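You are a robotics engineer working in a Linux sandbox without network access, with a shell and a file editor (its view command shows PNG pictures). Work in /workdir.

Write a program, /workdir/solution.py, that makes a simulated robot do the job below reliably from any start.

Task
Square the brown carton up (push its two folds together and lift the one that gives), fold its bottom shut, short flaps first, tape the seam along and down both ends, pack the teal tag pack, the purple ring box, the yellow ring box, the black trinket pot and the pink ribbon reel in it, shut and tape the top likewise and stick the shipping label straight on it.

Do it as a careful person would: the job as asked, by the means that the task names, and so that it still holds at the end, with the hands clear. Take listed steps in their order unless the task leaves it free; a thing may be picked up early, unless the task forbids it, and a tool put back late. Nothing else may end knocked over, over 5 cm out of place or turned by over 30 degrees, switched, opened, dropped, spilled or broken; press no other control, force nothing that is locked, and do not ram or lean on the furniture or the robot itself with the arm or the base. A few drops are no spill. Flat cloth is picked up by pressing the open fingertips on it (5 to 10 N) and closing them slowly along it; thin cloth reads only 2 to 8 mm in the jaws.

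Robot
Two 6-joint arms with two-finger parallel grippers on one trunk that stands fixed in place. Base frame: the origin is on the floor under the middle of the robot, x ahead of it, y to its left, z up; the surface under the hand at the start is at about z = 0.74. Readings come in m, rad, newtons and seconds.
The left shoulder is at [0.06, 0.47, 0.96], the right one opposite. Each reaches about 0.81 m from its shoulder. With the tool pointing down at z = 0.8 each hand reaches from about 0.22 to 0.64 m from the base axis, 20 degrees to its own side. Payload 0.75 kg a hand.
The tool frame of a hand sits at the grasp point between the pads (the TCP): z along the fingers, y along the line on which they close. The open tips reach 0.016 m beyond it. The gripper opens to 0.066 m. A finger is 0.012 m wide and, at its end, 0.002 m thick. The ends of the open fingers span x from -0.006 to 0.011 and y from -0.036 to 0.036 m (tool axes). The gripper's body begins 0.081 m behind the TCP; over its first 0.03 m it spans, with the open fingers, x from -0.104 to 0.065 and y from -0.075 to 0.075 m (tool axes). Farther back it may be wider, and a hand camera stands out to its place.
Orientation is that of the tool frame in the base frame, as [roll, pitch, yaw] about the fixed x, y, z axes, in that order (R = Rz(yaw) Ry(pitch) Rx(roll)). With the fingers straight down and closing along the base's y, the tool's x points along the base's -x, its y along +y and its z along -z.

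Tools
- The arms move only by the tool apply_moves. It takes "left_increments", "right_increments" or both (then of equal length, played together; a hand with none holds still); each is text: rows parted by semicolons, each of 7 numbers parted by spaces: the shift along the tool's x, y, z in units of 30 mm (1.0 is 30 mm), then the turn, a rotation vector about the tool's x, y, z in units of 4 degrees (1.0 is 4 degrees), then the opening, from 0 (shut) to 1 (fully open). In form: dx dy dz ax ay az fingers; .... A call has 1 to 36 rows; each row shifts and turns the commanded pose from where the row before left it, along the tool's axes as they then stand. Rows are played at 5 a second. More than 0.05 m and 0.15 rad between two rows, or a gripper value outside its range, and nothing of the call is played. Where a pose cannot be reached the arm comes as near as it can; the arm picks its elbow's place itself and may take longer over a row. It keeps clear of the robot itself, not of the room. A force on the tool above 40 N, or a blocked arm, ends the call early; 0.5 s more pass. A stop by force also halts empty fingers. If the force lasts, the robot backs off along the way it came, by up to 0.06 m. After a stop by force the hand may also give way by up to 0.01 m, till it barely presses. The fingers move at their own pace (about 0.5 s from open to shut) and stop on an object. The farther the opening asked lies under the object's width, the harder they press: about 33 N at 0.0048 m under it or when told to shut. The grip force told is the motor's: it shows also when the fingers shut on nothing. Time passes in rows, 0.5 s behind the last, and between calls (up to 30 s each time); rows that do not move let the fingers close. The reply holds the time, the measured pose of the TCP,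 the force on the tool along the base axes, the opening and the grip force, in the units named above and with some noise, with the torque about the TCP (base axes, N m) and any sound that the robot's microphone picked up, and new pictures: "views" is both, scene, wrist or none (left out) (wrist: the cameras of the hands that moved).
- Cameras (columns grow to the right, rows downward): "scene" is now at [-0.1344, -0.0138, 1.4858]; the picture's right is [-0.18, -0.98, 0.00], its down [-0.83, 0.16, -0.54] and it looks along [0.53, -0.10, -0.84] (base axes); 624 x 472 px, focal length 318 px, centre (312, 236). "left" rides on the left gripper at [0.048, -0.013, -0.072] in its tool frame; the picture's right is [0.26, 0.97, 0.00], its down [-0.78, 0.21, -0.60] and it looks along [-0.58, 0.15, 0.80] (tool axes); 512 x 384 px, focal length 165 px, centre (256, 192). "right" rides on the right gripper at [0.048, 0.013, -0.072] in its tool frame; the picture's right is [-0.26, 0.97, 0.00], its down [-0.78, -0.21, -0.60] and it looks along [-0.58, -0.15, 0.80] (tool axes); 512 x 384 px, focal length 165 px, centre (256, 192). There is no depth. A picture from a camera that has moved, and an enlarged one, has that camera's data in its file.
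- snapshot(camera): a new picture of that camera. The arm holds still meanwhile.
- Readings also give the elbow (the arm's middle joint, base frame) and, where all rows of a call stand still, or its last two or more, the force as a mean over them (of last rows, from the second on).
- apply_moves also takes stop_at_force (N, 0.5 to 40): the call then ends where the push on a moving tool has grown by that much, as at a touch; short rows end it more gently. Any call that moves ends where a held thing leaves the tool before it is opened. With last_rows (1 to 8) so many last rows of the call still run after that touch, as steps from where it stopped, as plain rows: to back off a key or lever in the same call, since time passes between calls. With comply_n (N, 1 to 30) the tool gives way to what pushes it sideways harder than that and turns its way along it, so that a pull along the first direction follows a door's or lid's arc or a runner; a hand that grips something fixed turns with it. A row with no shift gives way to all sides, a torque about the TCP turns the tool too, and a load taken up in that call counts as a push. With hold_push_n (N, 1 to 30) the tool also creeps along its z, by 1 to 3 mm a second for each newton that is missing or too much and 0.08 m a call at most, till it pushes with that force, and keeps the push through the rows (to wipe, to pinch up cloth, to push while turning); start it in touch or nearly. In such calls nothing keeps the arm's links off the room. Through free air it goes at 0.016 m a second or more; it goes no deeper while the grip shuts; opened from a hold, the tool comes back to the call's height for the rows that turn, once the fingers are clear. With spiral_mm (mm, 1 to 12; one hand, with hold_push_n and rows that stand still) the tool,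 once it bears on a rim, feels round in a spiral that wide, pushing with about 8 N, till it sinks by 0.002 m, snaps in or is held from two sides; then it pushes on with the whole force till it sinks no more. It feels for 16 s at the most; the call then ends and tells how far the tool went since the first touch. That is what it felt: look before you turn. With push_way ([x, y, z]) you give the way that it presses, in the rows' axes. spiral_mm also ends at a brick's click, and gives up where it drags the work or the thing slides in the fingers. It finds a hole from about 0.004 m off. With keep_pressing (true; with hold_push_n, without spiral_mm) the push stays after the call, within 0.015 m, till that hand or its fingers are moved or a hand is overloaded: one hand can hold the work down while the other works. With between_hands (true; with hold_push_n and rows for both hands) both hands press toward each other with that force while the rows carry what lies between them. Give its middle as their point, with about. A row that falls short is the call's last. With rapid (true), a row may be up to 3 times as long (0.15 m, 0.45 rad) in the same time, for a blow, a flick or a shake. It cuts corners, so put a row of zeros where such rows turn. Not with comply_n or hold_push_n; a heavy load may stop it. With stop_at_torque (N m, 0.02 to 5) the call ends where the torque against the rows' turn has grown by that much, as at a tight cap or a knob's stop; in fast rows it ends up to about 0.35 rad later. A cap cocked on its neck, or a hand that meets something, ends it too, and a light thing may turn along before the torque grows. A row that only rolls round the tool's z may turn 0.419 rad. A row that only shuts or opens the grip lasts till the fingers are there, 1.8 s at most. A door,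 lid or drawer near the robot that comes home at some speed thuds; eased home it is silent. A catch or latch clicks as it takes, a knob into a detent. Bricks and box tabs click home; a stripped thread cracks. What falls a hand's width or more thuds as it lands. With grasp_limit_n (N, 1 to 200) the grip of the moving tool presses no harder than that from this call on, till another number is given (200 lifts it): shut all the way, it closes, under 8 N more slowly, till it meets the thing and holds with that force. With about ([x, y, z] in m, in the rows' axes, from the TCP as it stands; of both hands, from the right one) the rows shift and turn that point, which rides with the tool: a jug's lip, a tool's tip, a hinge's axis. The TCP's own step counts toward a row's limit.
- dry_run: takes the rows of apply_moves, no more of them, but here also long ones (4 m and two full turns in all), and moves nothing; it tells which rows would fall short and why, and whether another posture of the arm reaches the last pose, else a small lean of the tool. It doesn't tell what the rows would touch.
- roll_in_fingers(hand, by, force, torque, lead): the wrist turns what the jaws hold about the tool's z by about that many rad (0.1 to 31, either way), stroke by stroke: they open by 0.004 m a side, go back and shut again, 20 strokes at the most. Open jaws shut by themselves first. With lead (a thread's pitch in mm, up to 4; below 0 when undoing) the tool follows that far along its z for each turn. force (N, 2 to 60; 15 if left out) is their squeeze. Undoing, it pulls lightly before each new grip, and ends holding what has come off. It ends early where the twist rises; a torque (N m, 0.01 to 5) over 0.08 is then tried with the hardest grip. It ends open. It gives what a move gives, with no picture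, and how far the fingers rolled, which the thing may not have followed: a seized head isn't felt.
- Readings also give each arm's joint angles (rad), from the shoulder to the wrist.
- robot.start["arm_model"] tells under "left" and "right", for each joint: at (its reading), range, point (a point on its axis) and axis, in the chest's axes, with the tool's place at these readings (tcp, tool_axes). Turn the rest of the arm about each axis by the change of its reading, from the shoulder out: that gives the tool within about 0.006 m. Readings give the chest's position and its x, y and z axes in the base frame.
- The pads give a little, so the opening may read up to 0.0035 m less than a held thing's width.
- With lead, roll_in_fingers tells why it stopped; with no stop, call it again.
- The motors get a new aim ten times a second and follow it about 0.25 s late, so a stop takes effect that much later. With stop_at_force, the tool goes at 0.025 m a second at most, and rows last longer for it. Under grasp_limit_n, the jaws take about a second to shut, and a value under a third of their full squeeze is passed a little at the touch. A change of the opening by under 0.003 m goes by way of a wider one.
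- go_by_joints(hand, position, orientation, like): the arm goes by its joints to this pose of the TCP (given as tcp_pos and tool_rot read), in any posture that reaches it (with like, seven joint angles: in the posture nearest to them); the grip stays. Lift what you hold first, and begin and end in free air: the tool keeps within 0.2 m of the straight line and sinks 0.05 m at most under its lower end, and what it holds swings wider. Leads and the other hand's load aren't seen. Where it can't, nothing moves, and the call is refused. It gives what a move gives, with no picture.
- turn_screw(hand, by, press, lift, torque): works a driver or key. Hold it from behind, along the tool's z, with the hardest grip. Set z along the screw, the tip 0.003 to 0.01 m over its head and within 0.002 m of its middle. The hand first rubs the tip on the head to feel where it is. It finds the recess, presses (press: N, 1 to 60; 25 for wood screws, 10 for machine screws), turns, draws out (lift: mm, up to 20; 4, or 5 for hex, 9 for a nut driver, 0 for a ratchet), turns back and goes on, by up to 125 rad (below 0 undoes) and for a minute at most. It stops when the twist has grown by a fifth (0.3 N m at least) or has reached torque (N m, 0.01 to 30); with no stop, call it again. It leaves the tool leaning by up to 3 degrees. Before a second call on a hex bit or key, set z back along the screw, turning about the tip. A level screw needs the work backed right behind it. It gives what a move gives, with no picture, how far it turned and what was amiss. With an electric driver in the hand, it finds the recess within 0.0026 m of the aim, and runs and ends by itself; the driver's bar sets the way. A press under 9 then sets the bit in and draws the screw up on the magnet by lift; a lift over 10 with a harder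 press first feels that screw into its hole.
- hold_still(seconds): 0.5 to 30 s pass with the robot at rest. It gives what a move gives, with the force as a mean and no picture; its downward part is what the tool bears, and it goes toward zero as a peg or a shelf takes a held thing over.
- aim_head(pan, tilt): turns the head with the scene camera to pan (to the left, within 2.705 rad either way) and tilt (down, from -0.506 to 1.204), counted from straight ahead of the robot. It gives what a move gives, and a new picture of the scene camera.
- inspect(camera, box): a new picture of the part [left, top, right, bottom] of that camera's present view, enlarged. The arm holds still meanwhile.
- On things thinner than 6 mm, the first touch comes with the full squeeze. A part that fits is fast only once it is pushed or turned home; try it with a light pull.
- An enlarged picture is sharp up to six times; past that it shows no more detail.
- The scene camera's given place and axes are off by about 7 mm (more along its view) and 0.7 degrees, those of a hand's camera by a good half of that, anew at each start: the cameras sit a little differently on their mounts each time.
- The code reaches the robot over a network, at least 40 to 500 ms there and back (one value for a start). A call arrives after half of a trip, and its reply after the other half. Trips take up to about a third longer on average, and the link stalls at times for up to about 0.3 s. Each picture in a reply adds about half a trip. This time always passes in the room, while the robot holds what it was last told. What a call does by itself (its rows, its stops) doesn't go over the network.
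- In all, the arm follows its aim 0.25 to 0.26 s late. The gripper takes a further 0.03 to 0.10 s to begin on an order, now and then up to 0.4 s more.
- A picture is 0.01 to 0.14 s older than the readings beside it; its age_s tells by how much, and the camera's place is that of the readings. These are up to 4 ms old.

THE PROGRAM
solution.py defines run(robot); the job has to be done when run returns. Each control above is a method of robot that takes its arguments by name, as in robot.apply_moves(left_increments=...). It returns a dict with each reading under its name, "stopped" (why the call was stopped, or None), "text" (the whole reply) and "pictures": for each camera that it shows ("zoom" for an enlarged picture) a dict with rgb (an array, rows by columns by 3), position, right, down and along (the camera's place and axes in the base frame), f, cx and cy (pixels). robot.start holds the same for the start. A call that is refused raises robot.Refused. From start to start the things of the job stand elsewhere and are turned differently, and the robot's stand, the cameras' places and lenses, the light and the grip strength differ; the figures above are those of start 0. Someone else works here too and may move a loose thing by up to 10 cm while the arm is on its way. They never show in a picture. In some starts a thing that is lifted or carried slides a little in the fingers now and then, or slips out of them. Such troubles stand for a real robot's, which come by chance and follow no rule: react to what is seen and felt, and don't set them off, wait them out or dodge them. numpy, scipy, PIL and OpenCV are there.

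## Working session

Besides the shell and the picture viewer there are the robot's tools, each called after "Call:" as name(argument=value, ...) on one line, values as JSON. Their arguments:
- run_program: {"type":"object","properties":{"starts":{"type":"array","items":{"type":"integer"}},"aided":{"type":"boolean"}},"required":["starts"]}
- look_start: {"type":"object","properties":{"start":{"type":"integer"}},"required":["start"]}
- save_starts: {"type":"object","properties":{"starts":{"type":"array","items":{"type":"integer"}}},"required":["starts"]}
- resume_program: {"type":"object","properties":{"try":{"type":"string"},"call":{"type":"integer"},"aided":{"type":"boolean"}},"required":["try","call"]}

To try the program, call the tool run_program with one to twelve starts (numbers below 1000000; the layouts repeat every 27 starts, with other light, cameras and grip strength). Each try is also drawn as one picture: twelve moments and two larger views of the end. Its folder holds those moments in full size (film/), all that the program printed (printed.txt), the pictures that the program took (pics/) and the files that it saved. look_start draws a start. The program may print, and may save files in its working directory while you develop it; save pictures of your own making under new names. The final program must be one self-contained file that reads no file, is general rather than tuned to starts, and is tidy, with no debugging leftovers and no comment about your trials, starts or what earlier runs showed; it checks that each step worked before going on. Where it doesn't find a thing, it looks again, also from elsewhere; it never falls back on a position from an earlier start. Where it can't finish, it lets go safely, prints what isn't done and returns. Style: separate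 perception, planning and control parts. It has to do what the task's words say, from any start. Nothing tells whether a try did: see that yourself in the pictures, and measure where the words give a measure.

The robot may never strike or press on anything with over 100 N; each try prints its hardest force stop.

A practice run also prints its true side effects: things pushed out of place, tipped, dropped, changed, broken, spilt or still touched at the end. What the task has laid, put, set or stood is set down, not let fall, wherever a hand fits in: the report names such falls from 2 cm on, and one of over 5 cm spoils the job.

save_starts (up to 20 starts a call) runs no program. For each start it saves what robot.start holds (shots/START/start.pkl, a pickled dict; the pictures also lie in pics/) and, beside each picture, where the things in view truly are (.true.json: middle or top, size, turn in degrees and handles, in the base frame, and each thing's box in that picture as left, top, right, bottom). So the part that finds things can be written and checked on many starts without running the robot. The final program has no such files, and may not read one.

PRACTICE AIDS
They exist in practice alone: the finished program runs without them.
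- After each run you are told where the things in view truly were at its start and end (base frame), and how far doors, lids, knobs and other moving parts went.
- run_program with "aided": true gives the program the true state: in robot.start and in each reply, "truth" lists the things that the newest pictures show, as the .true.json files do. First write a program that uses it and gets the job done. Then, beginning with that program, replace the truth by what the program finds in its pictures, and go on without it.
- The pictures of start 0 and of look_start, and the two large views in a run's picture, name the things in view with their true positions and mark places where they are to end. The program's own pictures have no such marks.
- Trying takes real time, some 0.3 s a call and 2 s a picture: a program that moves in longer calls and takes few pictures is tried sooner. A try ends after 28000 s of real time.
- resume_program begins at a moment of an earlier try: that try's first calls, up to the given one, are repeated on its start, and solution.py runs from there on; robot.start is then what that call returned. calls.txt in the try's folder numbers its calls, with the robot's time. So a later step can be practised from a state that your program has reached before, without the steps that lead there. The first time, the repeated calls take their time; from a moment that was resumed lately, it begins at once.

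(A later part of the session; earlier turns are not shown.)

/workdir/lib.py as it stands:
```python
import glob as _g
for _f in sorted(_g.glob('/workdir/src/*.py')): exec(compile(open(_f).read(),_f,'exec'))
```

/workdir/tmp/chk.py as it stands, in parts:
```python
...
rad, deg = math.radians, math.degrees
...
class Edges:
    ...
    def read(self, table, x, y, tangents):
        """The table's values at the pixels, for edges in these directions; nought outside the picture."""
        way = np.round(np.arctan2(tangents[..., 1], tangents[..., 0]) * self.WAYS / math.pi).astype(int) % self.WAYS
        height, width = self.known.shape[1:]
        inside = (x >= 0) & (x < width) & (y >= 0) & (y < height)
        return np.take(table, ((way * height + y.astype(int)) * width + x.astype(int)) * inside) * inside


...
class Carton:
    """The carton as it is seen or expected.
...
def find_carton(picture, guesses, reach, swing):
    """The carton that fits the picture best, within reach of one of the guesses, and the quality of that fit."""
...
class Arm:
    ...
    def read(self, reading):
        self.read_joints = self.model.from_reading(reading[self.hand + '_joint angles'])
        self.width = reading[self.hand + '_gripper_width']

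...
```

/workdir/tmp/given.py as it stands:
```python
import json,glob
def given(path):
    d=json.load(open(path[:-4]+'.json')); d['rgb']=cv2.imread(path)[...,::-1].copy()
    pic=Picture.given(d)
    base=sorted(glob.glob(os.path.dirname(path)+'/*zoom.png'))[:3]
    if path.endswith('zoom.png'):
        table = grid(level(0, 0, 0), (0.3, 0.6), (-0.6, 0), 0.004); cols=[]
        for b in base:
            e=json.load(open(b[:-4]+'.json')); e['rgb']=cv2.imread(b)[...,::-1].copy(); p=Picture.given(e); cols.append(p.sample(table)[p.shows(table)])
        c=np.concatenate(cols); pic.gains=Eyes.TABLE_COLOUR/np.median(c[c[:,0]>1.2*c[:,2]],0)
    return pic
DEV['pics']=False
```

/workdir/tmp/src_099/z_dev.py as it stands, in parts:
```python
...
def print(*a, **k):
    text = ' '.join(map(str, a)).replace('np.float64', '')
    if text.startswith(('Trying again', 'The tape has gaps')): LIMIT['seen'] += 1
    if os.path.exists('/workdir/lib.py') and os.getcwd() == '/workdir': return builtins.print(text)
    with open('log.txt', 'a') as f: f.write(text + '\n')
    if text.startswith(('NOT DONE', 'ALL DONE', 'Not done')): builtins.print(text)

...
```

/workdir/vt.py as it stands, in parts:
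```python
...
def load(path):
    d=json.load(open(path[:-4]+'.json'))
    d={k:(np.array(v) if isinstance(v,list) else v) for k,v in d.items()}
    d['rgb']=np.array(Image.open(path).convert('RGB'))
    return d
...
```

```bash
cd /workdir && cat src/e_things.py
```

```text
# ======================================================================================
# Perception: the things of the job
# ======================================================================================

CARD, FLAP = 0.0034, 0.075
HALF_LENGTH, HALF_WIDTH = 0.11, 0.075
HALF_HEIGHTS = (0.0455, 0.042)  # of the long and the short walls
MOUTH = Pose((0, 0, 0.0445))  # amid the upper creases, from amid the walls


def tube_figure(shear, upper, lower, out):
    """The carton about the middle of its walls: left, near, right and far wall, each with two flaps."""
    slant = HALF_WIDTH * heading(rad(shear))
    corners = [slant + HALF_LENGTH * X, slant - HALF_LENGTH * X, -slant - HALF_LENGTH * X, -slant + HALF_LENGTH * X]
    figure = Figure()
    for k, corner in enumerate(corners):
        side, half = corners[(k + 1) % 4] - corner, HALF_HEIGHTS[k % 2]
        along = unit(side)
        outward = vec(along[1], -along[0], 0)
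        figure += Figure.panel(corner + out * outward + half * Z, -2 * half * Z, side, sides=3)
        for up, angle in ((Z, upper[k]), (-Z, lower)):
            way, face = up * cos(angle) - outward * sin(angle), outward * cos(angle) + up * sin(angle)
            figure += Figure.panel(corner + 0.003 * along + half * up + out * face, side - 0.006 * along, FLAP * way, sides=3)
    return figure


class Carton:
    """The carton as it is seen or expected.

    It is lying (on its front wall, whose middle is at x, y; the yaw points to the right fold), upended (standing on
    its top flaps), on end or upright; the yaw is then that of the seam. The shear is the angle between its walls,
    and the upper flaps count from straight, inward positive, both in degrees. Lying, the far flap is the upper left one.
    """

    HEIGHTS = {'upended': 0.1205, 'on end': 0.1135, 'upright': 0.049}  # of the walls' middle
    FIELDS = ('x', 'y', 'yaw', 'shear', 'left', 'near', 'right', 'far')

    def __init__(self, stance, x, y, yaw, shear=90, left=0, near=0, right=0, far=0):
        self.stance, self.x, self.y, self.yaw, self.shear = stance, x, y, yaw, shear
        self.left, self.near, self.right, self.far = left, near, right, far

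    def but(self, **changes):
        return Carton(**{**vars(self), **changes})

    def at(self, place):
        return self.but(x=place.p[0], y=place.p[1], yaw=place.yaw)

    @property
    def values(self):
        return [getattr(self, field) for field in self.FIELDS]

    @property
    def place(self):
        return level(self.x, self.y, self.yaw)

    @property
    def walls(self):
        """The frame amid the walls, with x along the seam and z toward the flaps that are being worked on."""
        if self.stance == 'lying':
            middle = (HALF_WIDTH * cos(self.shear), 0, CARD + HALF_WIDTH * sin(self.shear))
            return self.place @ Pose(middle, np.column_stack([-X, -Z, -Y]))
        return self.place @ Pose(self.HEIGHTS[self.stance] * Z, turn(Y, rad(90 if self.stance == 'on end' else 0)))

    @property
    def mouth(self):
        return self.walls @ MOUTH

    @property
    def figure(self):
        return tube_figure(self.shear, self.values[4:], 90 if self.stance == 'upright' else 0,
                           CARD if self.stance == 'lying' else CARD / 2).placed(self.walls)

    def is_at(self, place, distance, degrees):
        shift, angle = self.place.gap(place)
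        return shift < distance and angle < rad(degrees)


def robot_pixels(picture):
    """Where the picture is dark and grey near the arms."""
    near = np.zeros(picture.rgb.shape[:2], np.uint8)
    for point in picture.arms:
        radius = 0.15 * picture.f / max(0.02, picture.pose.local(point)[2])
        cv2.circle(near, np.clip(picture.pixels(point), -9999, 9999).astype(int), int(radius), 1, -1)
    rgb = cv2.GaussianBlur(picture.rgb.astype(np.float32), (0, 0), 1.0)
    grey = near & (rgb[..., 0] < 1.2 * rgb[..., 2] + 4) & (rgb.max(2) < 110)
    return cv2.dilate(cv2.morphologyEx(grey, cv2.MORPH_OPEN, np.ones((7, 7))), np.ones((7, 7))) > 0


def carton_match(edges, guess, doubts):
    return Match(edges, lambda values: Carton(guess.stance, *values).figure, guess.values, (0.1, 0.1, 0.4, *doubts))


def flap_lift(edges, carton):
    """The angle of the lying carton's upper left flap: the first edge that is met from its crease on."""
    for angle in range(-45, 0):
        ends = edges.picture.pixels(carton.but(far=angle).figure.lines[-5])
        if edges.read(edges.sharp, *np.linspace(*ends, 40).T, ends[1] - ends[0]).mean() > 0.45:
            return angle
    return 0


def find_carton(picture, guesses, reach, swing):
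    """The carton that fits the picture best, within reach of one of the guesses, and the quality of that fit."""
    edges, results = Edges(picture, robot_pixels(picture)), []
    for guess in guesses:
        if guess.stance == 'lying':
            doubts, scanned = (15, 0.1, 0.1, 0.1, 5), {3: np.arange(0, 60, 3.0)}
        elif guess.stance == 'on end':
            doubts, scanned = (2, 0.1, 0.1, 0.1, 0.1), {}
        else:
            doubts, scanned = (20, 25, 25, 25, 25), {index: np.arange(-75, 96, 5.0) for index in (4, 5, 6, 7)}
            if guess.stance == 'upended':
                scanned = {3: np.arange(18, 120, 4.0), **scanned}
        match = carton_match(edges, guess, doubts)
        match.solve(match.places(reach, swing, 3), scanned)
        found = Carton(guess.stance, *match.values)
        if guess.stance == 'lying':
            found = found.but(far=flap_lift(edges, found))
        results.append((match.score * match.quality ** 2, found, match.quality))
        note(match)  # DEV
    return max(results, key=lambda result: result[0])[1:]


def carton_now(picture, carton):
    """The carton where the picture shows it, if it was moved as a whole; else where it was."""
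    match = carton_match(Edges(picture, robot_pixels(picture)), carton, [1] * 5)
    score = match.solve().score
    near = match.values
    match.solve(match.places(0.12, rad(30), 2))
    note(match, 'stay %.0f' % score)  # DEV
    return Carton(carton.stance, *(match.values if match.score > 1.2 * score + 5 else near))


# Where the tape belongs: each face's frame from the mouth, with x along the tape, and the span along that.
TAPED_FACES = {'seam': (Pose(CARD * Z), (-0.104, 0.105)),
               'near end': (Pose(-(HALF_LENGTH + CARD / 2) * X, turn(Y, rad(90))), (0.008, 0.053)),
               'far end': (Pose((HALF_LENGTH + CARD / 2) * X, turn(Y, rad(90))), (0.008, 0.053))}


def tape_share(picture, mouth, name):
    """How much of a face's middle line is under tape, which is less blue than the card beside it."""
    face, span = TAPED_FACES[name]
    rgb = cv2.blur(picture.sample(grid(mouth @ face, span, (-0.06, 0.061), 0.002)).astype(np.float32), (3, 1)) + 5
    blue, aside = np.log(rgb[..., 2] / rgb[..., 0]), np.abs(np.arange(-30, 31)) * 0.002
    taped = blue < np.median(blue[aside > 0.042]) - 0.15
    note_tape(picture, name, rgb, blue, aside, taped)  # DEV
    return np.mean(taped[(aside > 0.003) & (aside < 0.011)].mean(0) > 0.7)


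COLOURS = {'teal': (37, 172, 162), 'purple': (168, 129, 222), 'yellow': (230, 197, 60), 'red': (196, 48, 57),
           'white': (235, 228, 224), 'grey': (153, 138, 122)}


def likeness(rgb, colour):
    """How much (0 to 1) white-balanced pixels have the named colour, in light or in some shade."""
    ratios = np.log(rgb + 20) - np.log(np.array(COLOURS[colour]) + 20)
    light = ratios.mean(-1)
    cast = np.linalg.norm(ratios - light[..., None], axis=-1)
    plain = colour in ('white', 'grey')
    return np.exp(-(cast / (0.12 if plain else 0.3)) ** 2 - (light / (0.3 if plain else 0.7)) ** 2).astype(np.float32)


def band_mean(values, inner, outer):
    """The mean over a ring about each cell."""
    distance = np.hypot(*np.mgrid[-int(outer):int(outer) + 1, -int(outer):int(outer) + 1])
    band = ((distance >= inner) & (distance <= outer)).astype(np.float32)
    return cv2.filter2D(values, -1, band / band.sum())


def fit_rigid(edges, figure, guess, reach, swing):
    """The frame near the guess in which a figure that stands level fits best, and the quality of that fit."""
    match = Match(edges, lambda values: figure.placed(level(*values, guess.p[2])),
                  (*guess.p[:2], guess.yaw), (reach + 0.01, reach + 0.01, swing + 0.001))
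    match.solve(match.places(reach, swing, 2))
    note(match, quiet=True)  # DEV
    return level(*match.values, guess.p[2]), match.quality


class Thing:
    """A rigid thing that stands level, known by its figure and by a patch of colour on its top, over its frame's origin."""

    def __init__(self, name, figure, height, radius, middle, rim, slack, swing, sure_fit=0.4):
        self.name, self.figure, self.height, self.sure_fit = name, figure, height, sure_fit
        self.radius, self.middle, self.rim = radius, middle, rim
        self.slack, self.swing = slack, swing  # how far the thing may be from the patch, and turned from the base axes

    def patches(self, picture, centre, reach):
        """Places with the one colour in the middle, the other at the rim and none of it beyond: (strength, point)."""
        step = 0.003
        points = grid(Pose(centre), (-reach, reach), (-reach, reach), step)
        rgb = picture.sample(points) * picture.gains
        inside, around = likeness(rgb, self.middle) * picture.shows(points), likeness(rgb, self.rim)
        size = self.radius / step
        score = (band_mean(inside, 0, 0.65 * size) * band_mean(around, 0.8 * size, 1.1 * size)
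                 * (1 - band_mean(around, 2 * size, 2.4 * size)) ** 3)
        peaks = np.argwhere((score == ndimage.maximum_filter(score, 9)) & (score > max(0.06, 0.3 * score.max())))
        return sorted(((score[i, j], points[i, j]) for i, j in peaks), key=lambda patch: -patch[0])[:3]

    def find(self, picture, centre, reach, floor=lambda point: TABLE):
        """The thing's frame within reach of the centre, on the height that `floor` gives, and the fit's quality."""
        edges, results = Edges(picture), [(0, None, 0.0)]
        for strength, point in self.patches(picture, vec(*centre[:2], floor(centre) + self.height), reach + 0.04):
            frame, quality = fit_rigid(edges, self.figure, level(*point[:2], 0, floor(point)), self.slack, self.swing)
            results.append(((quality > self.sure_fit) + quality * strength ** 0.3, frame, quality))
            note_thing(self, frame, quality, strength)  # DEV
        return max(results, key=lambda result: result[0])[1:]


class Good(Thing):
    """A thing to be packed. Its frame is under its middle, with x across its width."""

    def __init__(self, name, length, width, height, is_round, middle, rim):
        top = Figure.ring(height * Z, width / 2) if is_round else Figure.oblong(width, length, height)
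        if middle != rim:
            top += Figure.oblong(width - 0.008, length - 0.008, height)
        super().__init__(name, top, height, width / 2, middle, rim, 0.012, 0 if is_round else math.pi / 2)
        self.width, self.opening = width, min(OPEN, width + 0.014)
        self.body = (Figure.drum(height / 2 * Z, width / 2, height / 2) if is_round else
                     Figure.block(vec(-width / 2, -length / 2, 0), vec(width / 2, length / 2, height)))
        self.plain_fit = 0.36 if is_round else 0.43 if length == width else 0.53  # more than its body fits where it isn't
        self.turns = np.arange(0, 360, 15 if is_round else 90 if length == width else 180)  # that leave it the same

    def is_at(self, picture, frame, reach, least):
        """Whether a near view shows the good's body within reach of the frame, with a fit of at least that quality."""
        found, quality = fit_rigid(Edges(picture), self.body, frame, reach, rad(10))
        keep(picture, 'g%04d' % DEV['n']) if DEV['pics'] else 0; note_thing(self, found, quality, 0); print('   off', (frame.local(found.p) * 1000).round())  # DEV
        return quality > least and found.gap(frame)[0] < reach


GOODS = [Good('teal tag pack', 0.075, 0.045, 0.024, False, 'teal', 'teal'),
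         Good('purple ring box', 0.051, 0.051, 0.04, False, 'grey', 'purple'),
         Good('yellow ring box', 0.051, 0.051, 0.04, False, 'grey', 'yellow'),
         Good('black trinket pot', 0.049, 0.049, 0.046, True, 'red', 'red'),
         Good('pink ribbon reel', 0.052, 0.052, 0.026, True, 'white', 'white')]
BOARD_HALF, BOARD_HEIGHT = vec(0.1, 0.125, 0), 0.008
BOARD = Figure.oblong(*2 * BOARD_HALF[:2], BOARD_HEIGHT)

LABEL_LENGTH, LABEL_WIDTH, FEEDER_HEIGHT = 0.114, 0.076, 0.075
LABEL = Thing('shipping label', Figure.oblong(LABEL_LENGTH, LABEL_WIDTH, 0), 0, 0.036, 'white', 'white', 0.04, rad(50), 0.52)
FEEDER = (Figure.block(vec(-0.045, -0.06, -FEEDER_HEIGHT), vec(0.075, 0.06, 0))  # from the label on it
          + Figure.block(vec(-LABEL_LENGTH, -LABEL_WIDTH, -0.06) / 2, vec(LABEL_LENGTH, LABEL_WIDTH, 0) / 2))


def label_shade(picture, label):
    """How much darker it is just before the label's near edge than farther off; an edge that stands up casts a shadow."""
    red = np.median(picture.sample(grid(label, vec(-0.02, 0) - LABEL_LENGTH / 2, (-0.03, 0.03), 0.001))[..., 0], 0)
    return 1 - red[-7:].min() / np.median(red[:8])


# The tape gun's frame has its origin amid the roller, x from the handle to the roll, z along the roller.
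HUB = vec(-0.106, 0.059, 0)
GUN_FIGURE = (Figure.drum(HUB, 0.054, 0.024) + Figure.ring(HUB + 0.024 * Z, 0.037) + Figure.drum(0 * Z, 0.0118, 0.0245)
              + Figure.block(vec(-0.2945, 0.0225, -0.016), vec(-0.172, 0.0435, 0.016))
              + Figure(panels=[(vec(-0.195, 0.02, -0.027), 0.195 * X, 0.055 * Y)]))
GUN_LYING = Pose(0.029 * Z - HUB)  # the gun's frame, from the table under its hub
GUN = Thing('tape gun', GUN_FIGURE.placed(GUN_LYING), 0.053, 0.034, 'red', 'red', 0.015, rad(50))

HANDLE = Thing('handle', None, 0, 0.012, 'red', 'red', 0, 0)
HANDLE_MIDDLE = vec(-0.24, 0.033, 0)
GUN_WHOLE = (GUN_FIGURE + Figure.ring(HUB - 0.024 * Z, 0.037)
             + Figure.loop([(x, y, -0.029) for x, y in ((-0.003, -0.005), (-0.05, 0.004), (-0.19, 0.02), (-0.19, 0.075), (-0.084, 0.07))])
             + Figure(panels=[(HUB + vec(-0.04, -0.04, z), 0.08 * X, 0.08 * Y) for z in (-0.024, 0.024)]))


def fallen_gun(picture, centre, reach):
    """The frame of the tape gun where it has fallen, on either side and perhaps propped up, and the fit's quality."""
    def resting(values):
        frame = level(*values[:3], TABLE + 0.029) @ Pose(R=turn(Y, values[3]) @ turn(X, values[4])) @ Pose(-HANDLE_MIDDLE)
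        ray = picture.pose.p - frame.at(HUB)
        return frame.shifted((TABLE - frame.at(GUN_WHOLE.lines)[..., 2].min()) * ray / ray[2])

    edges, matches = Edges(picture), []
    for _, point in HANDLE.patches(picture, vec(*centre[:2], TABLE + 0.035), reach):
        for roll in (0, math.pi):
            match = Match(edges, lambda values: GUN_WHOLE.placed(resting(values)), (*point[:2], 0, 0, roll), (0.1, 0.1, 4, 0.2, 0.2))
            matches.append(match.solve(match.places(0.06, math.pi, 2)))
    results = [(0, None, 0.0)]
    for match in sorted(matches, key=lambda match: match.score)[-2:]:
        flat, starts = match.values, [match.values]
        for tilts in itertools.product((-0.2, 0, 0.2), repeat=2):
            match.guess = flat + (0, 0, 0, *tilts)
            starts += match.places(0.025, 0.15, 1)
        match.guess = flat
        match.solve(sorted(starts, key=match.rough)[-3:])
        results.append((match.score, resting(match.values), match.quality))
        note(match, quiet=match.quality < 0.3); print('  fallen', flat.round(2), match.values.round(2), round(match.score), round(match.quality, 2))  # DEV
    return max(results, key=lambda result: result[0])[1:]


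# What the right hand's camera sees of the gun when it's held.
GUN_FACE = (Figure.ring(HUB + 0.024 * Z, 0.054) + Figure.ring(HUB + 0.024 * Z, 0.0375) + Figure.ring(HUB + 0.029 * Z, 0.013)
            + Figure(Figure.panel(vec(-0.225, 0.0225, 0.015), 0.021 * Y, 0.058 * X, sides=3).lines))
GUN_HELD = Pose((-0.192, 0.033, -0.002), tool_axes(vec(cos(36), 0, -sin(36)), -Y)).inv()  # its usual frame in the tool's


def gun_in_hand(picture, tool):
    """The held gun's frame in the tool's, and the quality of the fit."""
    def slipped(values):
        return Pose(R=GUN_HELD.R) @ nudge(values) @ Pose(-GUN_HELD.inv().p)

    match = Match(Edges(picture), lambda values: GUN_FACE.placed(tool @ slipped(values)), np.zeros(6),
                  (0.008, 0.002, 0.005, 0.12, 0.15, 0.12))
    trials = [vec(shift, 0, 0, -twist * swing, rise, swing) for shift in (-0.005, 0, 0.005, 0.01) for twist in (0, 0.5, 1)
              for rise in np.arange(-0.32, 0.1, 0.04) for swing in np.arange(-0.2, 0.21, 0.04)]
    match.solve(sorted(trials, key=match.rough)[-5:])
    note(match, quiet=match.quality > 0.55)  # DEV
    return slipped(match.values), match.quality
```

```bash
cd /workdir && cat src/c_cameras.py | sed -n 1,80p; cat src/z_dev.py | sed -n 1,200p
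```

```text
# ======================================================================================
# Perception: pictures, and the calibration of cameras and joints against one another
# ======================================================================================

class Picture:
    """An image with the pose (x right, y down, z along) and lens of the camera that took it."""

    def __init__(self, rgb, pose, f, centre, gains=None, arms=()):
        self.rgb, self.pose, self.f, self.centre, self.gains = rgb, pose, f, np.array(centre, float), gains
        self.arms = arms  # points along the robot's forearms and hands

    @classmethod
    def given(cls, data):
        axes = Rotation.from_matrix(np.column_stack([data['right'], data['down'], data['along']]))
        return cls(np.asarray(data['rgb']), Pose(data['position'], axes.as_matrix()), data['f'],
                   (data['cx'], data['cy']))

    def pixels(self, points):
        """Where the points show; far outside the image for those behind the camera."""
        local = self.pose.local(points)
        return self.centre + self.f * local[..., :2] / np.maximum(local[..., 2:], 1e-3)

    def shows(self, points, border=2):
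        pixels = self.pixels(points)
        return np.all((pixels > border) & (pixels < np.array(self.rgb.shape[1::-1]) - border), -1)

    def sample(self, points):
        """Colours at an image-shaped array of points."""
        pixels = np.clip(self.pixels(points) - 0.5, -10, 5000).astype(np.float32)
        return cv2.remap(self.rgb, pixels[..., 0], pixels[..., 1], cv2.INTER_LINEAR, borderMode=cv2.BORDER_REPLICATE)


def grid(frame, xs, ys, step):
    """Points on a frame's x-y plane: x along the columns, y down the rows."""
    x, y = np.meshgrid(np.arange(*xs, step), np.arange(*ys, step))
    return frame.at(np.stack([x, y, np.zeros_like(x)], -1))


class Features:
    """SIFT features of a picture, taken after warping it onto a plane so that all views look alike."""

    STEP = 0.0012

    def __init__(self, picture, points):
        grey = cv2.cvtColor(picture.sample(points), cv2.COLOR_RGB2GRAY)
        keys, codes = cv2.SIFT_create(600, contrastThreshold=0.02).detectAndCompute(
            grey, picture.shows(points, 4).astype(np.uint8))
        small = [i for i, key in enumerate(keys) if key.size < 14]
        self.spots = np.array([keys[i].pt for i in small], np.float32).reshape(-1, 2)
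        self.angles = np.array([keys[i].angle for i in small])
        self.sizes = np.array([keys[i].size for i in small])
        if small:
            self.codes = np.sqrt(codes[small] / codes[small].sum(1, keepdims=True))
            places = points[0, 0] + self.spots @ np.array([points[0, 1] - points[0, 0], points[1, 0] - points[0, 0]])
            self.flat = (picture.pixels(places) - picture.centre) / picture.f

    def matches(self, other, slack):
        """Index pairs of features that look alike and agree with one plane to within `slack`."""
        if min(len(self.spots), len(other.spots)) < 8:
            return []
        unlike = 2 - 2 * self.codes @ other.codes.T
        i, j = np.nonzero(unlike < 0.32)
        fits = ((np.linalg.norm(self.spots[i] - other.spots[j], axis=1) < 0.09 / self.STEP)
                & (np.abs(wrap(self.angles[i] - other.angles[j], 360)) < 25)
                & (np.abs(np.log(self.sizes[i] / other.sizes[j])) < 0.4))
        table = np.full(unlike.shape, 4, np.float32)
        table[i[fits], j[fits]] = unlike[i[fits], j[fits]]
        i, j = np.arange(len(table)), table.argmin(1)
        best, second = np.partition(table, 1, axis=1)[:, :2].T
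        clear = (table.argmin(0)[j] == i) & (best < 0.16) & (best < 0.5 * second)
        i, j = i[clear], j[clear]
        if len(i) < 8:
            return []
        agree = cv2.findHomography(self.spots[i], other.spots[j], cv2.RANSAC, slack / self.STEP)[1]
        return list(zip(i[agree[:, 0] > 0], j[agree[:, 0] > 0])) if agree is not None and agree.sum() >= 7 else []


def feature_tracks(pictures):
    """Sightings of points common to several pictures: (picture index, track index, ray slopes)."""
    upright = Pose((0.63, 0, TABLE), tool_axes(vec(0.87, 0, -0.5), vec(-0.5, 0, -0.87)))
# ---- development helpers (not part of the final program) ----
import pickle, base64, time, re
KEYS = set()
np.set_printoptions(precision=4, suppress=True, linewidth=200)
TRUTH = {}; LAST = {}; DEV = dict(n=0, step=0, k=0, pics=True)
def T(name): return TRUTH.get(name)
def angs():
    return ' '.join('%s=%d' % (''.join(w[0] for w in t['name'].split()[2:]), round(t['now'])) for t in TRUTH.values() if 'now' in t and (abs(t['now']) >= 2 or 'wall' in t['name']))
class Counting:
    def __init__(self, robot):
        self._r = robot; self.start = robot.start; self.Refused = robot.Refused
        self.note(robot.start)
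    def note(self, r):
        if r.get('truth') is not None:
            TRUTH.clear(); TRUTH.update({t['name']: t for t in r['truth']}); LAST.update(TRUTH)
    def __getattr__(self, name):
        f = getattr(self._r, name)
        def g(**k):
            DEV['n'] += 1
            r = f(**k); self.note(r)
            for l in r.get('text', '').split('\n'):
                if l.startswith('heard') and l.replace('rip', '').strip('heard:, '): print('  #%d %s' % (DEV['n'], l))
                key = re.sub(r'[-\d.]+', '', l)[:28]
                if key not in KEYS: KEYS.add(key); print('  TEXT #%d %s' % (DEV['n'], l[:300]))
            return r
        return g
def plain(x):
    if isinstance(x, Picture): return ('OBJ', 'Picture', plain({**vars(x), 'rgb': np.zeros(x.rgb.shape[:2] + (0,))}))
    if isinstance(x, (Pose, Carton, Places, Calibration, Roller)): return ('OBJ', type(x).__name__, plain(part(x, 'driver', 'eyes', 'arm')))
    if isinstance(x, dict): return {k: plain(v) for k, v in x.items()}
    if isinstance(x, (list, tuple)): return type(x)(plain(v) for v in x)
    return x
def unplain(x):
    if isinstance(x, tuple) and len(x) == 3 and isinstance(x[0], str) and x[0] == 'OBJ':
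        o = object.__new__(globals()[x[1]]); vars(o).update(unplain(x[2])); return o
    if isinstance(x, tuple) and len(x) == 3 and isinstance(x[0], str) and x[0] == 'Pose': return Pose(x[1], x[2])
    if isinstance(x, dict): return {k: unplain(v) for k, v in x.items()}
    if isinstance(x, (list, tuple)): return type(x)(unplain(v) for v in x)
    return x
def part(o, *skip): return {k: v for k, v in vars(o).items() if k not in skip}
class Halt(Exception): pass
LIMIT = dict(troubles=99, seen=0)
def mark(self, tag=''):
    d = self.driver
    if not tag and LIMIT['seen'] >= LIMIT['troubles']: raise Halt()
    st = dict(dev=DEV, job=part(self, 'driver', 'eyes'), eyes=part(self.eyes, 'driver'), arms={h: part(a, 'model') for h, a in d.arms.items()},
              reading={k: v for k, v in d.reading.items() if k != 'pictures'})
    pickle.dump(plain(st), open('ck_%04d%s.pkl' % (DEV['n'], tag), 'wb'))
    print('== step %d call %d t %.0f %s' % (DEV['step'], DEV['n'], d.reading['time'], tag))
def restore(job, st):
    st = unplain(st); DEV.update(st['dev'])
    for k, v in st['job'].items(): setattr(job, k, v)
    if job.label is not None and job.label.p[2] < 0.8: job.label = job.label.shifted(FEEDER_HEIGHT * Z)
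    vars(job.eyes).update(st['eyes']); job.driver.reading = st['reading']
    if job.roller: job.roller.driver, job.roller.eyes, job.roller.arm = job.driver, job.eyes, job.driver.right
    for h, a in st['arms'].items(): vars(job.driver.arms[h]).update(a)
    return st
def begin(robot):
    c = Counting(robot)
    if RESUME is None: JOB[:] = [Job(c)]; return JOB[0]
    st = pickle.loads(base64.b64decode(RESUME)); c.start = st['reading']; c.note(st['reading'])
    job = Job(c); restore(job, st); JOB[:] = [job]; return job
def carry_on(job, last=99, troubles=2):
    LIMIT['troubles'] = troubles if not os.path.exists('/workdir/lib.py') or os.getcwd() != '/workdir' else 99
    try: carry_on_(job, last)
    except Halt: print('NOT DONE: halted in step', DEV['step']); job.mark('end')
def carry_on_(job, last):
    steps = job.steps()
    while DEV['step'] < min(last + 1, len(steps)):
        name, step, rounds = steps[DEV['step']]
        if not job.persist(step, rounds): print('NOT DONE', name); break
        DEV['step'] += 1
    else: print('ALL DONE')
    job.mark('end')
    if DEV['step'] == len(steps): job.withdraw()
def show(self, tag, hands=HANDS):
    d = self.driver
    print('  [%s]' % tag, ' | '.join('%s e%s F%s w%.1f' % (h[0], ((d.arms[h].pose.p - d.arms[h].aim.p) * 1000).round(0), d.arms[h].force.round(0), d.arms[h].width * 1000) for h in hands), angs())
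def told(self, c, q):
    err = ''
    for n, k in (('brown carton', 0), ('brown carton back wall', 1)):
        if T(n):
            s = 1 - 2 * k; p = c.walls.at(s * HALF_WIDTH * heading(rad(c.shear)) + s * CARD / 2 * Y)
            err = 'err %s' % ((p - T(n)['centre']) * 1000).round(0); break
    print('  SEE %s %.3f %.3f %.0f sh%.0f fl %s q%.2f |' % (c.stance, c.x, c.y, deg(c.yaw), c.shear, np.round(c.values[4:]).astype(int), q), err, angs())
def told_roll(self, gun, force, seen):
    d = self.driver; M = Pose(gun.p, turn(Z, bearing(gun.R[:, 2]) + math.pi / 2)); G = d.right.pose @ seen; g = truegun(G); h = seen.inv()
    mm = lambda v: (np.asarray(v) * 1000).round().astype(int)
    lean = lambda F: deg(math.atan2(*(M.R.T @ F.R[:, 0])[[0, 2]] * (1, -1)))
    print('   roll %s l%.0f f%s e%s' % (mm(JOB[0].carton.mouth.local(gun.p))[::2], lean(gun), (M.R.T @ force)[::2].round(1), mm(M.local(G.p))), g and 'true%s l%.0f' % (mm(M.local(g.p)), lean(g)),
          'give%s trim%s a%.0f q%.2f w%.1f' % (mm(M.R.T @ d.right.pose.R @ self.give), mm(self.trim), deg(math.atan2(-h.R[2, 2], h.R[0, 2])), self.quality, d.right.width * 1000), d.heard[7:])
def note_tape(picture, name, rgb, blue, aside, taped):
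    if not DEV['pics']: return
    keep(picture, 't%04d' % DEV['n']); cv2.imwrite('t%04d_%s.png' % (DEV['n'], name[:4].strip()), cv2.resize(rgb.clip(0, 255).astype(np.uint8), None, fx=3, fy=3)[..., ::-1])
    row = taped.mean(1) > 0.5
    print('  tape', name, (blue[aside < 0.011].mean(0) - np.median(blue[aside > 0.042]))[::8 if name == 'seam' else 3].round(2), 'across', np.flatnonzero(row)[[0, -1]] * 2 - 60 if row.any() else None)
def snap(self, tag):
    if not DEV['pics']: return
    self.show(tag)
    for cam in HANDS: keep(self.eyes.look(cam), 'l%04d_%s' % (DEV['n'], cam))
    keep(self.eyes.zoom(self.carton.mouth.p, 0.13), 'l%04d_scene' % DEV['n']); print('  ', T('shipping label'), 'L', self.driver.left.pose.p)
    pickle.dump(plain({h: a.pose for h, a in self.driver.arms.items()}), open('l%04d.pkl' % DEV['n'], 'wb'))
Job.snap = snap
Job.fetching = lambda self, poses: None
Job.mark, Job.show, Job.told, Roller.told_roll = mark, show, told, told_roll
JOB = []
def note(m, text='', quiet=False):
    if DEV['pics']:
        DEV['k'] += 1; cv2.imwrite('v%04d_%d.jpg' % (DEV['n'], DEV['k']), overlay(m, text=text)[..., ::-1])
        if not quiet: keep(m.picture, 'p%04d' % DEV['n'])
def note_thing(t, F, q, s):
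    o = T(t.name) or T('red ' + t.name); c = F.at(GUN_LYING.at(-0.142, 0.051, 0)) if t is GUN else F.p
    print('  %s %s %.0f q%.2f c%.2f' % (t.name.split()[0], F.p.round(3), deg(F.yaw), q, s), 'err %s' % ((c - o['centre'])[:2] * 1000).round() if o else '')
def keep(pic, name):
    pickle.dump((cv2.imencode('.png', pic.rgb)[1], pic.pose.p, pic.pose.R, pic.f, pic.centre, pic.gains, pic.arms), open('%s.pic' % name, 'wb')); return pic
def loadpic(path):
    rgb, p, R, *rest = pickle.load(open(path, 'rb')); return Picture(rgb if rgb.ndim == 3 else cv2.imdecode(rgb, 1), Pose(p, R), *rest)
def truegun(guess):
    """true gun frame (origin roller centre) from truth"""
    t = T('red tape gun')
    if t is None: return None
    c = np.array(t['centre']); h = np.array(t['handles'][0])
    def res(w):
        R = Rotation.from_rotvec(w).as_matrix() @ guess.R
        return [*((R @ vec(-0.093, -0.018, 0) - (h - c)) / 0.0005), (deg(math.acos(np.clip(R[2, 2], -1, 1))) - t['tilt']) / 0.3,
                deg(wrap(bearing(R[:, 0]) - rad(t['yaw']))) * math.hypot(R[0, 0], R[1, 0]) / 0.3, *(w * 2)]
    s = optimize.least_squares(res, np.zeros(3) + 1e-3)
    R = Rotation.from_rotvec(s.x).as_matrix() @ guess.R
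    return Pose(c - R @ vec(-0.142, 0.051, 0), R)
def chk(hand, poses, q=None):
    A = ARMS[hand]; out = []
    for P in poses:
        q = A.solve(P, q)
        out.append(None if q is None else (np.degrees(q).round(0), round(A.margin(q), 2)))
    return out
def overlay(m, name=None, text=''):
    im = m.picture.rgb.copy()
    un = ~m.edges.known[0]; im[un] = im[un] * vec(.7, .7, 1)
    pts, tg, w = m.view(m.values); px = m.picture.pixels(pts)
    for p, k in zip(px, w):
        if k > 0 and abs(p).max() < 5000: cv2.circle(im, (int(p[0]), int(p[1])), 1, (0, 255, 0), -1)
    cv2.putText(im, '%.2f %.0f %s' % (m.quality, m.score, text), (5, im.shape[0] - 8), 0, 0.7, (255, 255, 255), 2)
    if name: cv2.imwrite(name, im[..., ::-1])
    return im
import builtins, os
def print(*a, **k):
    text = ' '.join(map(str, a)).replace('np.float64', '')
    if text.startswith(('Trying again', 'The tape has gaps')): LIMIT['seen'] += 1
    if os.path.exists('/workdir/lib.py') and os.getcwd() == '/workdir': return builtins.print(text)
    with open('log.txt', 'a') as f: f.write(text + '\n')
    if text.startswith(('NOT DONE', 'ALL DONE', 'Not done')): builtins.print(text)

def trace(*names, rows=4):
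    """log the truth every few rows of the contact moves in these Job methods"""
    def wrap_method(name):
        f = getattr(Job, name)
        def g(self, *a, **k):
            d = self.driver; play, call = d.play, d.call
            def play2(paths, free=(), **o):
                if free: return play(paths, free, **o)
                def call2(n, **kk):
                    r = call(n, **kk); c = T('brown carton') or T('brown carton back wall') or {}
                    self.show('%s #%d' % (name[:6], DEV['n']), list(paths)); print('       ', c.get('centre'), c.get('yaw'), c.get('tilt')); return r
                d.MAX_ROWS, d.call = rows, call2
                try: return play(paths, free, **o)
                finally: del d.MAX_ROWS, d.call
            d.play = play2
            try: return f(self, *a, **k)
            finally: del d.play
        setattr(Job, name, g)
    for name in names: wrap_method(name)
```

```bash
cd /workdir && cat > tmp/openfit.py <<'EOF'
exec(open('tmp/given.py').read())
import re,multiprocessing as mp
def seq(run):
    # zoom pictures between the first far-end view and the first left picture after it
    fs=sorted(glob.glob(run+'/pics/*.png'))
    n=[i for i,f in enumerate(fs) if f.endswith('left.png') and i>30][0]
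    k=n-1
    while fs[k].endswith('zoom.png'): k-=1
    return fs[k+1:n]
def one(run):
    fs=seq(run); out=[]
    for f in fs[5:]:
        j=json.load(open(f[:-4]+'.json'))
        if not 1100<j['f']<1100*0+2000 and False: continue
        pic=given(f); pic.arms=[]
        c,q=find_carton(pic,[Carton('upright',.385,-.11,0,90,0,-20,0,-20)],0.06,rad(10))
        out.append('%s f%.0f q%.2f %s'%(f[-12:-9],j['f'],q,np.round(c.values,2)))
    return run,out
np.set_printoptions(suppress=True,linewidth=150)
with mp.Pool(4) as p:
    for run,out in p.map(one,['runs/099_start%d'%s for s in (75,80,76,77)]):
        print(run); print('\n'.join(out))
EOF
nproc; ./py < tmp/openfit.py
```

```text
2
runs/099_start75
310 f1008 q0.32 [  0.34  -0.1   -0.15  93.67   0.63   3.63  11.24 -40.13]
316 f745 q0.36 [  0.34  -0.1   -0.13  96.75   0.65 -42.72  14.86 -29.35]
330 f991 q0.63 [  0.38  -0.1    0.01  92.82 -67.79   1.04   2.56   1.68]
331 f1429 q0.60 [  0.38  -0.1   -0.    92.27 -65.07  -0.12   0.69  -3.77]
332 f995 q0.62 [  0.38  -0.11   0.    92.86 -68.23   1.03   2.62   1.67]
335 f738 q0.41 [  0.36  -0.1   -0.    92.78 -65.53  16.2    2.46 -16.13]
342 f999 q0.59 [  0.38  -0.1    0.03  92.32  -0.16 -41.6    2.78 -28.66]
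344 f738 q0.52 [  0.38  -0.1    0.02  92.56 -50.83 -41.3    3.67 -40.02]
351 f995 q0.59 [  0.38  -0.13  -0.02  93.36   2.02 -28.16  -1.56 -30.28]
352 f691 q0.60 [  0.38  -0.14  -0.02  92.66   1.33 -41.42  -0.86 -32.19]
353 f995 q0.59 [  0.38  -0.13  -0.02  93.67   2.08 -28.13  -1.83 -30.12]
355 f738 q0.54 [  0.38  -0.14  -0.01  92.07   0.08 -41.57   0.23 -32.21]
369 f995 q0.45 [  0.35  -0.11   0.01  89.45  -0.1  -33.91  56.78   5.64]
370 f1209 q0.38 [ 0.43 -0.03  0.03 85.55  6.82 10.06 -0.   -6.47]
371 f991 q0.45 [  0.35  -0.11   0.01  89.48  -0.38 -33.97  56.76   5.62]
runs/099_start80
366 f1000 q0.60 [  0.4   -0.11  -0.    92.45 -55.37   1.59   1.39  -0.01]
367 f1452 q0.57 [  0.4   -0.11  -0.02  92.78 -55.4    0.57  -0.74   0.89]
368 f1008 q0.59 [  0.4   -0.11  -0.    92.37 -56.13   1.7    1.27  -0.07]
371 f744 q0.44 [  0.4   -0.11  -0.    92.38 -55.7    1.22   2.05 -23.37]
377 f1008 q0.60 [  0.4   -0.11   0.01  92.16 -56.91 -33.25   1.21 -34.73]
380 f744 q0.56 [  0.4   -0.11   0.    92.77 -57.8  -33.29   2.6  -36.37]
387 f1008 q0.66 [  0.39  -0.14   0.01  92.6   -0.19 -32.95  -0.89 -35.11]
388 f699 q0.62 [  0.39  -0.14   0.01  92.92   0.68 -26.13  -0.92 -35.42]
389 f1008 q0.65 [  0.39  -0.14   0.01  92.91  -0.14 -32.62  -0.76 -34.91]
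391 f747 q0.56 [  0.39  -0.14   0.01  92.48   0.05 -26.29  -0.92 -35.02]
405 f1001 q0.41 [  0.34  -0.11   0.    89.45  54.02 -20.41  58.18 -12.13]
406 f1204 q0.43 [ 0.39 -0.03 -0.02 88.55  5.47 34.12  0.   19.97]
407 f1000 q0.40 [  0.34  -0.11   0.    89.47  54.69 -19.85  58.31 -12.99]
runs/099_start76
388 f976 q0.57 [ 0.39 -0.11 -0.01 90.3  -2.58 -0.18 -1.57 -5.86]
389 f1400 q0.60 [ 0.4  -0.11 -0.02 91.56 -4.09 -3.16 -1.1  -2.17]
390 f976 q0.57 [ 0.39 -0.11 -0.01 90.46 -1.93 -0.41 -1.58 -5.58]
393 f724 q0.46 [ 0.39 -0.11  0.   90.3  -0.07  2.83 -1.15 38.64]
399 f976 q0.53 [  0.39  -0.11   0.01  90.6    0.67 -35.65  -1.81 -32.86]
402 f721 q0.51 [  0.39  -0.11  -0.    90.47   0.27 -69.22  -0.94 -36.24]
415 f978 q0.37 [  0.33  -0.13  -0.01  90.09   0.98 -37.    56.18 -32.07]
416 f1190 q0.40 [  0.39  -0.07  -0.    89.4  -69.03  19.03   0.    18.53]
417 f976 q0.40 [  0.36  -0.06  -0.    89.29   0.   -45.16  -1.87   1.65]
runs/099_start77
328 f992 q0.65 [ 0.39 -0.11 -0.03 93.01  1.49  1.84  0.82  0.22]
330 f1435 q0.62 [ 0.39 -0.11 -0.03 93.18  2.39  1.71  0.11  0.24]
331 f996 q0.65 [ 0.39 -0.11 -0.03 92.96  1.44  1.93  0.81  0.14]
334 f737 q0.47 [ 0.39 -0.11 -0.03 92.17 -0.19  1.39  1.65 -0.67]
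340 f996 q0.61 [  0.39  -0.1   -0.01  92.91  -0.63 -32.9    1.15 -35.  ]
343 f737 q0.52 [  0.39  -0.11  -0.01  92.33  -0.33 -27.34   1.6  -33.98]
356 f990 q0.36 [  0.36  -0.13  -0.01  89.54   0.07 -26.28  56.45 -19.49]
357 f1163 q0.42 [  0.33  -0.07   0.    88.48 -62.5   22.03   0.    16.92]
358 f996 q0.37 [  0.36  -0.13  -0.01  89.63   2.93 -29.82  56.45 -19.09]
```

```bash
cd /workdir && cat tmp/seeall.py; ls tmp/*.py | tr '\n' ' '; ls runs | grep -E "^(08[26]|09)" | tr '\n' ' '; grep -E "^==|SEE" runs/094_start66/log.txt | head -70; ls runs/094_start66 | grep "^p0" | tr '\n' ' '
```

```text
import sys,re,glob; sys.path.insert(0,'/workdir')
from lib import *
import lib
from multiprocessing import Pool
DEV['pics']=False
cases=[]
for d in sorted(glob.glob('/workdir/runs/0[7-9][0-9]_start*')+glob.glob('/workdir/runs/1[0-9][0-9]_start*')):
    if int(d.split('/')[-1][:3])<int(sys.argv[1]) or not os.path.exists(d+'/log.txt'): continue
    L=open(d+'/log.txt').read().split('\n')
    for i,l in enumerate(L):
        m=re.match(r'== step (\d+) call (\d+) t \d+ $',l)
        if m and i+1<len(L) and 'SEE' in L[i+1] and 'lying' not in L[i+1]:
            n=int(m.group(2))
            if os.path.exists('%s/p%04d.pic'%(d,n+1)): cases.append((d,n,L[i+1]))
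def one(c):
    d,n,l=c
    st=unplain(pickle.load(open('%s/ck_%04d.pkl'%(d,n),'rb')))
    e=st['job']['carton']
    f,q=find_carton(loadpic('%s/p%04d.pic'%(d,n+1)),[e],0.03,rad(10))
    return '%s %d exp %s got sh%.0f %s q%.2f | was %s | %s'%(d[-10:],n,np.round(e.values[4:]).astype(int),f.shear,np.round(f.values[4:]).astype(int),q,l[l.index('sh'):l.index(' q')],l.split(']')[-1])
with Pool(4) as p:
    for r in p.map(one,cases): print(r)
tmp/a1.py tmp/an1.py tmp/an2.py tmp/an3.py tmp/an4.py tmp/an5.py tmp/an6.py tmp/an7.py tmp/ba.py tmp/c.py tmp/chk.py tmp/design.py tmp/e1.py tmp/ed.py tmp/final.py tmp/final_093.py tmp/final_099.py tmp/from_ck.py tmp/fuzz_goods.py tmp/fz2.py tmp/fz3.py tmp/g1.py tmp/g2.py tmp/g3.py tmp/gh.py tmp/gh2.py tmp/given.py tmp/l22.py tmp/l22b.py tmp/openfit.py tmp/reg_carton.py tmp/reg_wide.py tmp/rep.py tmp/rv.py tmp/seeall.py tmp/sq.py tmp/st1.py tmp/t.py tmp/t1.py tmp/t22.py tmp/t_fetch.py tmp/v1.py tmp/v2.py tmp/v3.py tmp/v4.py tmp/v5.py tmp/v6.py tmp/v7.py tmp/v8.py tmp/v9.py 082_start0 082_start12 082_start13 082_start2 082_start3 082_start4 082_start6 082_start7 082_start8 082_start9 086_start14 086_start15 086_start16 086_start17 086_start19 086_start20 086_start21 086_start22 086_start23 086_start24 086_start25 086_start26 090_start18 090_start27 090_start28 090_start29 090_start32 090_start33 090_start36 090_start40 090_start43 090_start48 090_start49 090_start51 091_start27 092_start27 093_start54 093_start55 093_start56 093_start57 093_start58 093_start59 093_start60 093_start61 093_start62 093_start63 093_start64 093_start65 094_start54 094_start57 094_start62 094_start66 094_start67 094_start68 094_start69 094_start70 094_start71 094_start72 094_start73 094_start74 095_start71 096_start70 097_start73 098_start73 099_start75 099_start76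 099_start77 099_start78 099_start79 099_start80 099_start81 099_start82 099_start83 099_start84 099_start85 099_start86 == step 0 call 0 t 0 
== step 1 call 29 t 27 
== step 2 call 37 t 27 
  SEE lying 0.420 -0.165 -106 sh2 fl [ 0  0  0 -1] q0.61 | err [-4. -3. -0.] bw=178
== step 2 call 51 t 58 
  SEE lying 0.448 -0.137 -92 sh2 fl [0 0 0 0] q0.63 | err [-4. -4. -0.] lw=2 bw=178
== step 2 call 67 t 98 
  SEE lying 0.452 -0.136 -91 sh2 fl [  0   0   0 -21] q0.62 | err [-3. -3. -0.] lw=2 lbf=-21 bw=178
== step 2 call 80 t 120 
  SEE lying 0.459 -0.139 -93 sh14 fl [0 0 0 0] q0.66 | err [-3. -4. -0.] lbf=-20 bw=166 lw=14
== step 2 call 89 t 139 
  SEE lying 0.461 -0.149 -92 sh30 fl [0 0 0 0] q0.60 | err [-3. -5. -0.] lbf=-20 lw=30 bw=150
  SEE upended 0.410 -0.094 1 sh42 fl [  2   4  -4 -36] q0.54 | err [  7.  -5. -13.] bbf=-2 bw=139 rw=41 lbf=-20
== step 2 call 118 t 210 
  SEE upended 0.360 -0.090 0 sh93 fl [-39   2 -54 -25] q0.66 | err [-1. -5. -0.] bbf=-52 bw=87
== step 3 call 119 t 210 
  SEE upended 0.360 -0.090 0 sh93 fl [-40   3 -54 -25] q0.66 | err [-1. -5. -0.] bbf=-52 bw=87
== step 3 call 128 t 243 
  SEE upended 0.370 -0.093 -4 sh88 fl [-39  31 -62  69] q0.67 | err [ 0. -5. -0.] bbf=-52 bw=92 rbf=73
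== step 3 call 137 t 275 
  SEE upended 0.370 -0.092 -4 sh87 fl [-39  30 -62  71] q0.67 | err [-0. -4. -0.] bbf=-52 bw=92 rbf=74
== step 3 call 146 t 307 
  SEE upended 0.371 -0.092 -4 sh87 fl [-39  29 -62  73] q0.69 | err [-0. -5. -0.] bbf=-52 bw=92 rbf=74
== step 3 call 155 t 338 
  SEE upended 0.372 -0.091 -3 sh87 fl [-39  74 -62  73] q0.69 | err [ 0. -4. -0.] bbf=-52 bw=92 rbf=74
  SEE upended 0.368 -0.090 -4 sh89 fl [90 95 90 95] q0.00 | err [-3. -4. -0.] rbf=90 rw=88 bbf=90 fbf=90 bw=92 lbf=90 ftf=7
== step 3 call 198 t 434 gun
== step 3 call 239 t 492 edge
== step 3 call 267 t 551 
  SEE upended 0.369 -0.095 -4 sh88 fl [90 95 87 44] q0.56 | err [-0. -4. -0.] bw=92 bbf=90 rbf=90
== step 4 call 273 t 565 
  SEE upended 0.369 -0.095 -4 sh88 fl [89 95 91 43] q0.55 | err [-1. -4. -0.] bw=92 bbf=90 rbf=90
== step 4 call 292 t 604 
  SEE on end 0.379 -0.108 -3 sh88 fl [90 90 90 90] q0.58 | err [ 2. -9. -3.] bw=92 rw=88
== step 4 call 310 t 642 
  SEE upright 0.383 -0.099 -0 sh92 fl [ 0  2  0 -1] q0.66 | err [-2. -3.  2.] bw=92
== step 5 call 312 t 642 
  SEE upright 0.383 -0.099 -0 sh92 fl [ 0  2 -1 -1] q0.66 | err [-2. -3.  2.] bw=92
== step 5 call 321 t 666 
  SEE upright 0.379 -0.097 -0 sh92 fl [  1 -32  -1 -37] q0.65 | err [-3. -3.  2.] bw=92 ltf=-27
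== step 5 call 336 t 701 
  SEE upright 0.368 -0.278 0 sh92 fl [-57 -32 -53 -36] q0.62 | err [-3. -4.  2.] btf=-55 ltf=-27 bw=92 lw=88 lbf=90 bbf=90 rtf=-33
== step 6 call 337 t 701 
  SEE upright 0.368 -0.278 0 sh92 fl [-57 -32 -52 -37] q0.62 | err [-3. -4.  2.] btf=-55 ltf=-27 bw=92 lw=88 lbf=90 bbf=90 rtf=-33
== step 6 call 350 t 726 
  SEE upright 0.368 -0.278 0 sh92 fl [-57 -32 -52 -37] q0.62 | err [-3. -4.  2.] btf=-55 ltf=-27 bw=92 lw=88 lbf=90 bbf=90 rtf=-33
== step 7 call 366 t 754 
  SEE upright 0.368 -0.279 0 sh92 fl [-58 -32 -53 -36] q0.61 | err [-2. -4.  2.] btf=-55 ltf=-27 bw=92 lw=88 lbf=90 bbf=90 rtf=-33
== step 7 call 379 t 778 
  SEE upright 0.368 -0.279 0 sh92 fl [-58 -32 -53 -36] q0.61 | err [-2. -4.  2.] btf=-55 ltf=-27 bw=92 lw=88 lbf=90 bbf=90 rtf=-33
== step 7 call 385 t 795 
  SEE upright 0.368 -0.278 0 sh92 fl [-58 -32 -53 -36] q0.62 | err [-2. -4.  2.] btf=-55 ltf=-27 bw=92 lw=88 lbf=90 bbf=90 rtf=-33
== step 8 call 401 t 826 
  SEE upright 0.367 -0.285 2 sh92 fl [-49 -32 -52 -35] q0.59 | err [-2. -4.  2.] btf=-54 ltf=-27 bw=92 lw=88 lbf=90 bbf=90 ftf=-48
== step 9 call 417 t 855 
  SEE upright 0.367 -0.285 2 sh92 fl [-48 -32 -52 -35] q0.56 | err [-2. -4.  2.] btf=-54 ltf=-27 bw=92 lw=88 lbf=90 bbf=90 rtf=-33
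== step 9 call 430 t 880 
  SEE upright 0.367 -0.285 2 sh92 fl [-48 -23 -52 -35] q0.57 | err [-2. -4.  2.] btf=-54 ltf=-27 bw=92 lw=88 lbf=90 bbf=90 rtf=-33
== step 10 call 446 t 907 
  SEE upright 0.367 -0.285 2 sh92 fl [-49 -31 -52 -36] q0.56 | err [-3. -4.  2.] btf=-54 ltf=-27 bw=92 lw=88 lbf=90 bbf=90 ftf=-48
== step 11 call 462 t 938 
  SEE upright 0.367 -0.285 2 sh92 fl [-48 -31 -52 -36] q0.55 | err [-3. -4.  2.] btf=-54 ltf=-27 bw=92 lw=88 lbf=90 bbf=90 ftf=-48
== step 11 call 473 t 961 
  SEE upright 0.383 -0.099 1 sh92 fl [-52 -25 -51 -38] q0.59 | err [-4. -5.  2.] btf=-51 ltf=-27 bw=92
== step 11 call 484 t 996 
  SEE upright 0.385 -0.100 -5 sh93 fl [-50  71 -52  68] q0.71 | err [-3. -4.  2.] btf=-51 bw=92
  SEE upright 0.381 -0.103 -6 sh91 fl [90 95 90 95] q0.00 | err [-2. -4.  2.] ltf=90 lw=88 ftf=90 btf=90 lbf=90 bw=92 fbf=90 bbf=90
== step 11 call 552 t 1124 gun
== step 11 call 594 t 1182 edge
== step 11 call 623 t 1243 
p0038.pic p0039.pic p0040.pic p0043.pic p0052.pic p0056.pic p0068.pic p0070.pic p0081.pic p0083.pic p0090.pic p0092.pic p0099.pic p0100.pic p0101.pic p0103.pic p0119.pic p0120.pic p0122.pic p0129.pic p0131.pic p0138.pic p0140.pic p0147.pic p0149.pic p0156.pic p0158.pic p0186.pic p0268.pic p0274.pic p0280.pic p0293.pic p0298.pic p0311.pic p0313.pic p0316.pic p0322.pic p0324.pic p0337.pic p0339.pic p0352.pic p0368.pic p0381.pic p0387.pic p0403.pic p0419.pic p0432.pic p0448.pic p0463.pic p0465.pic p0474.pic p0477.pic p0485.pic p0487.pic p0540.pic p0624.pic p0625.pic p0626.pic p0631.pic p0632.pic p0633.pic p0648.pic p0709.pic p0710.pic p0711.pic 
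```

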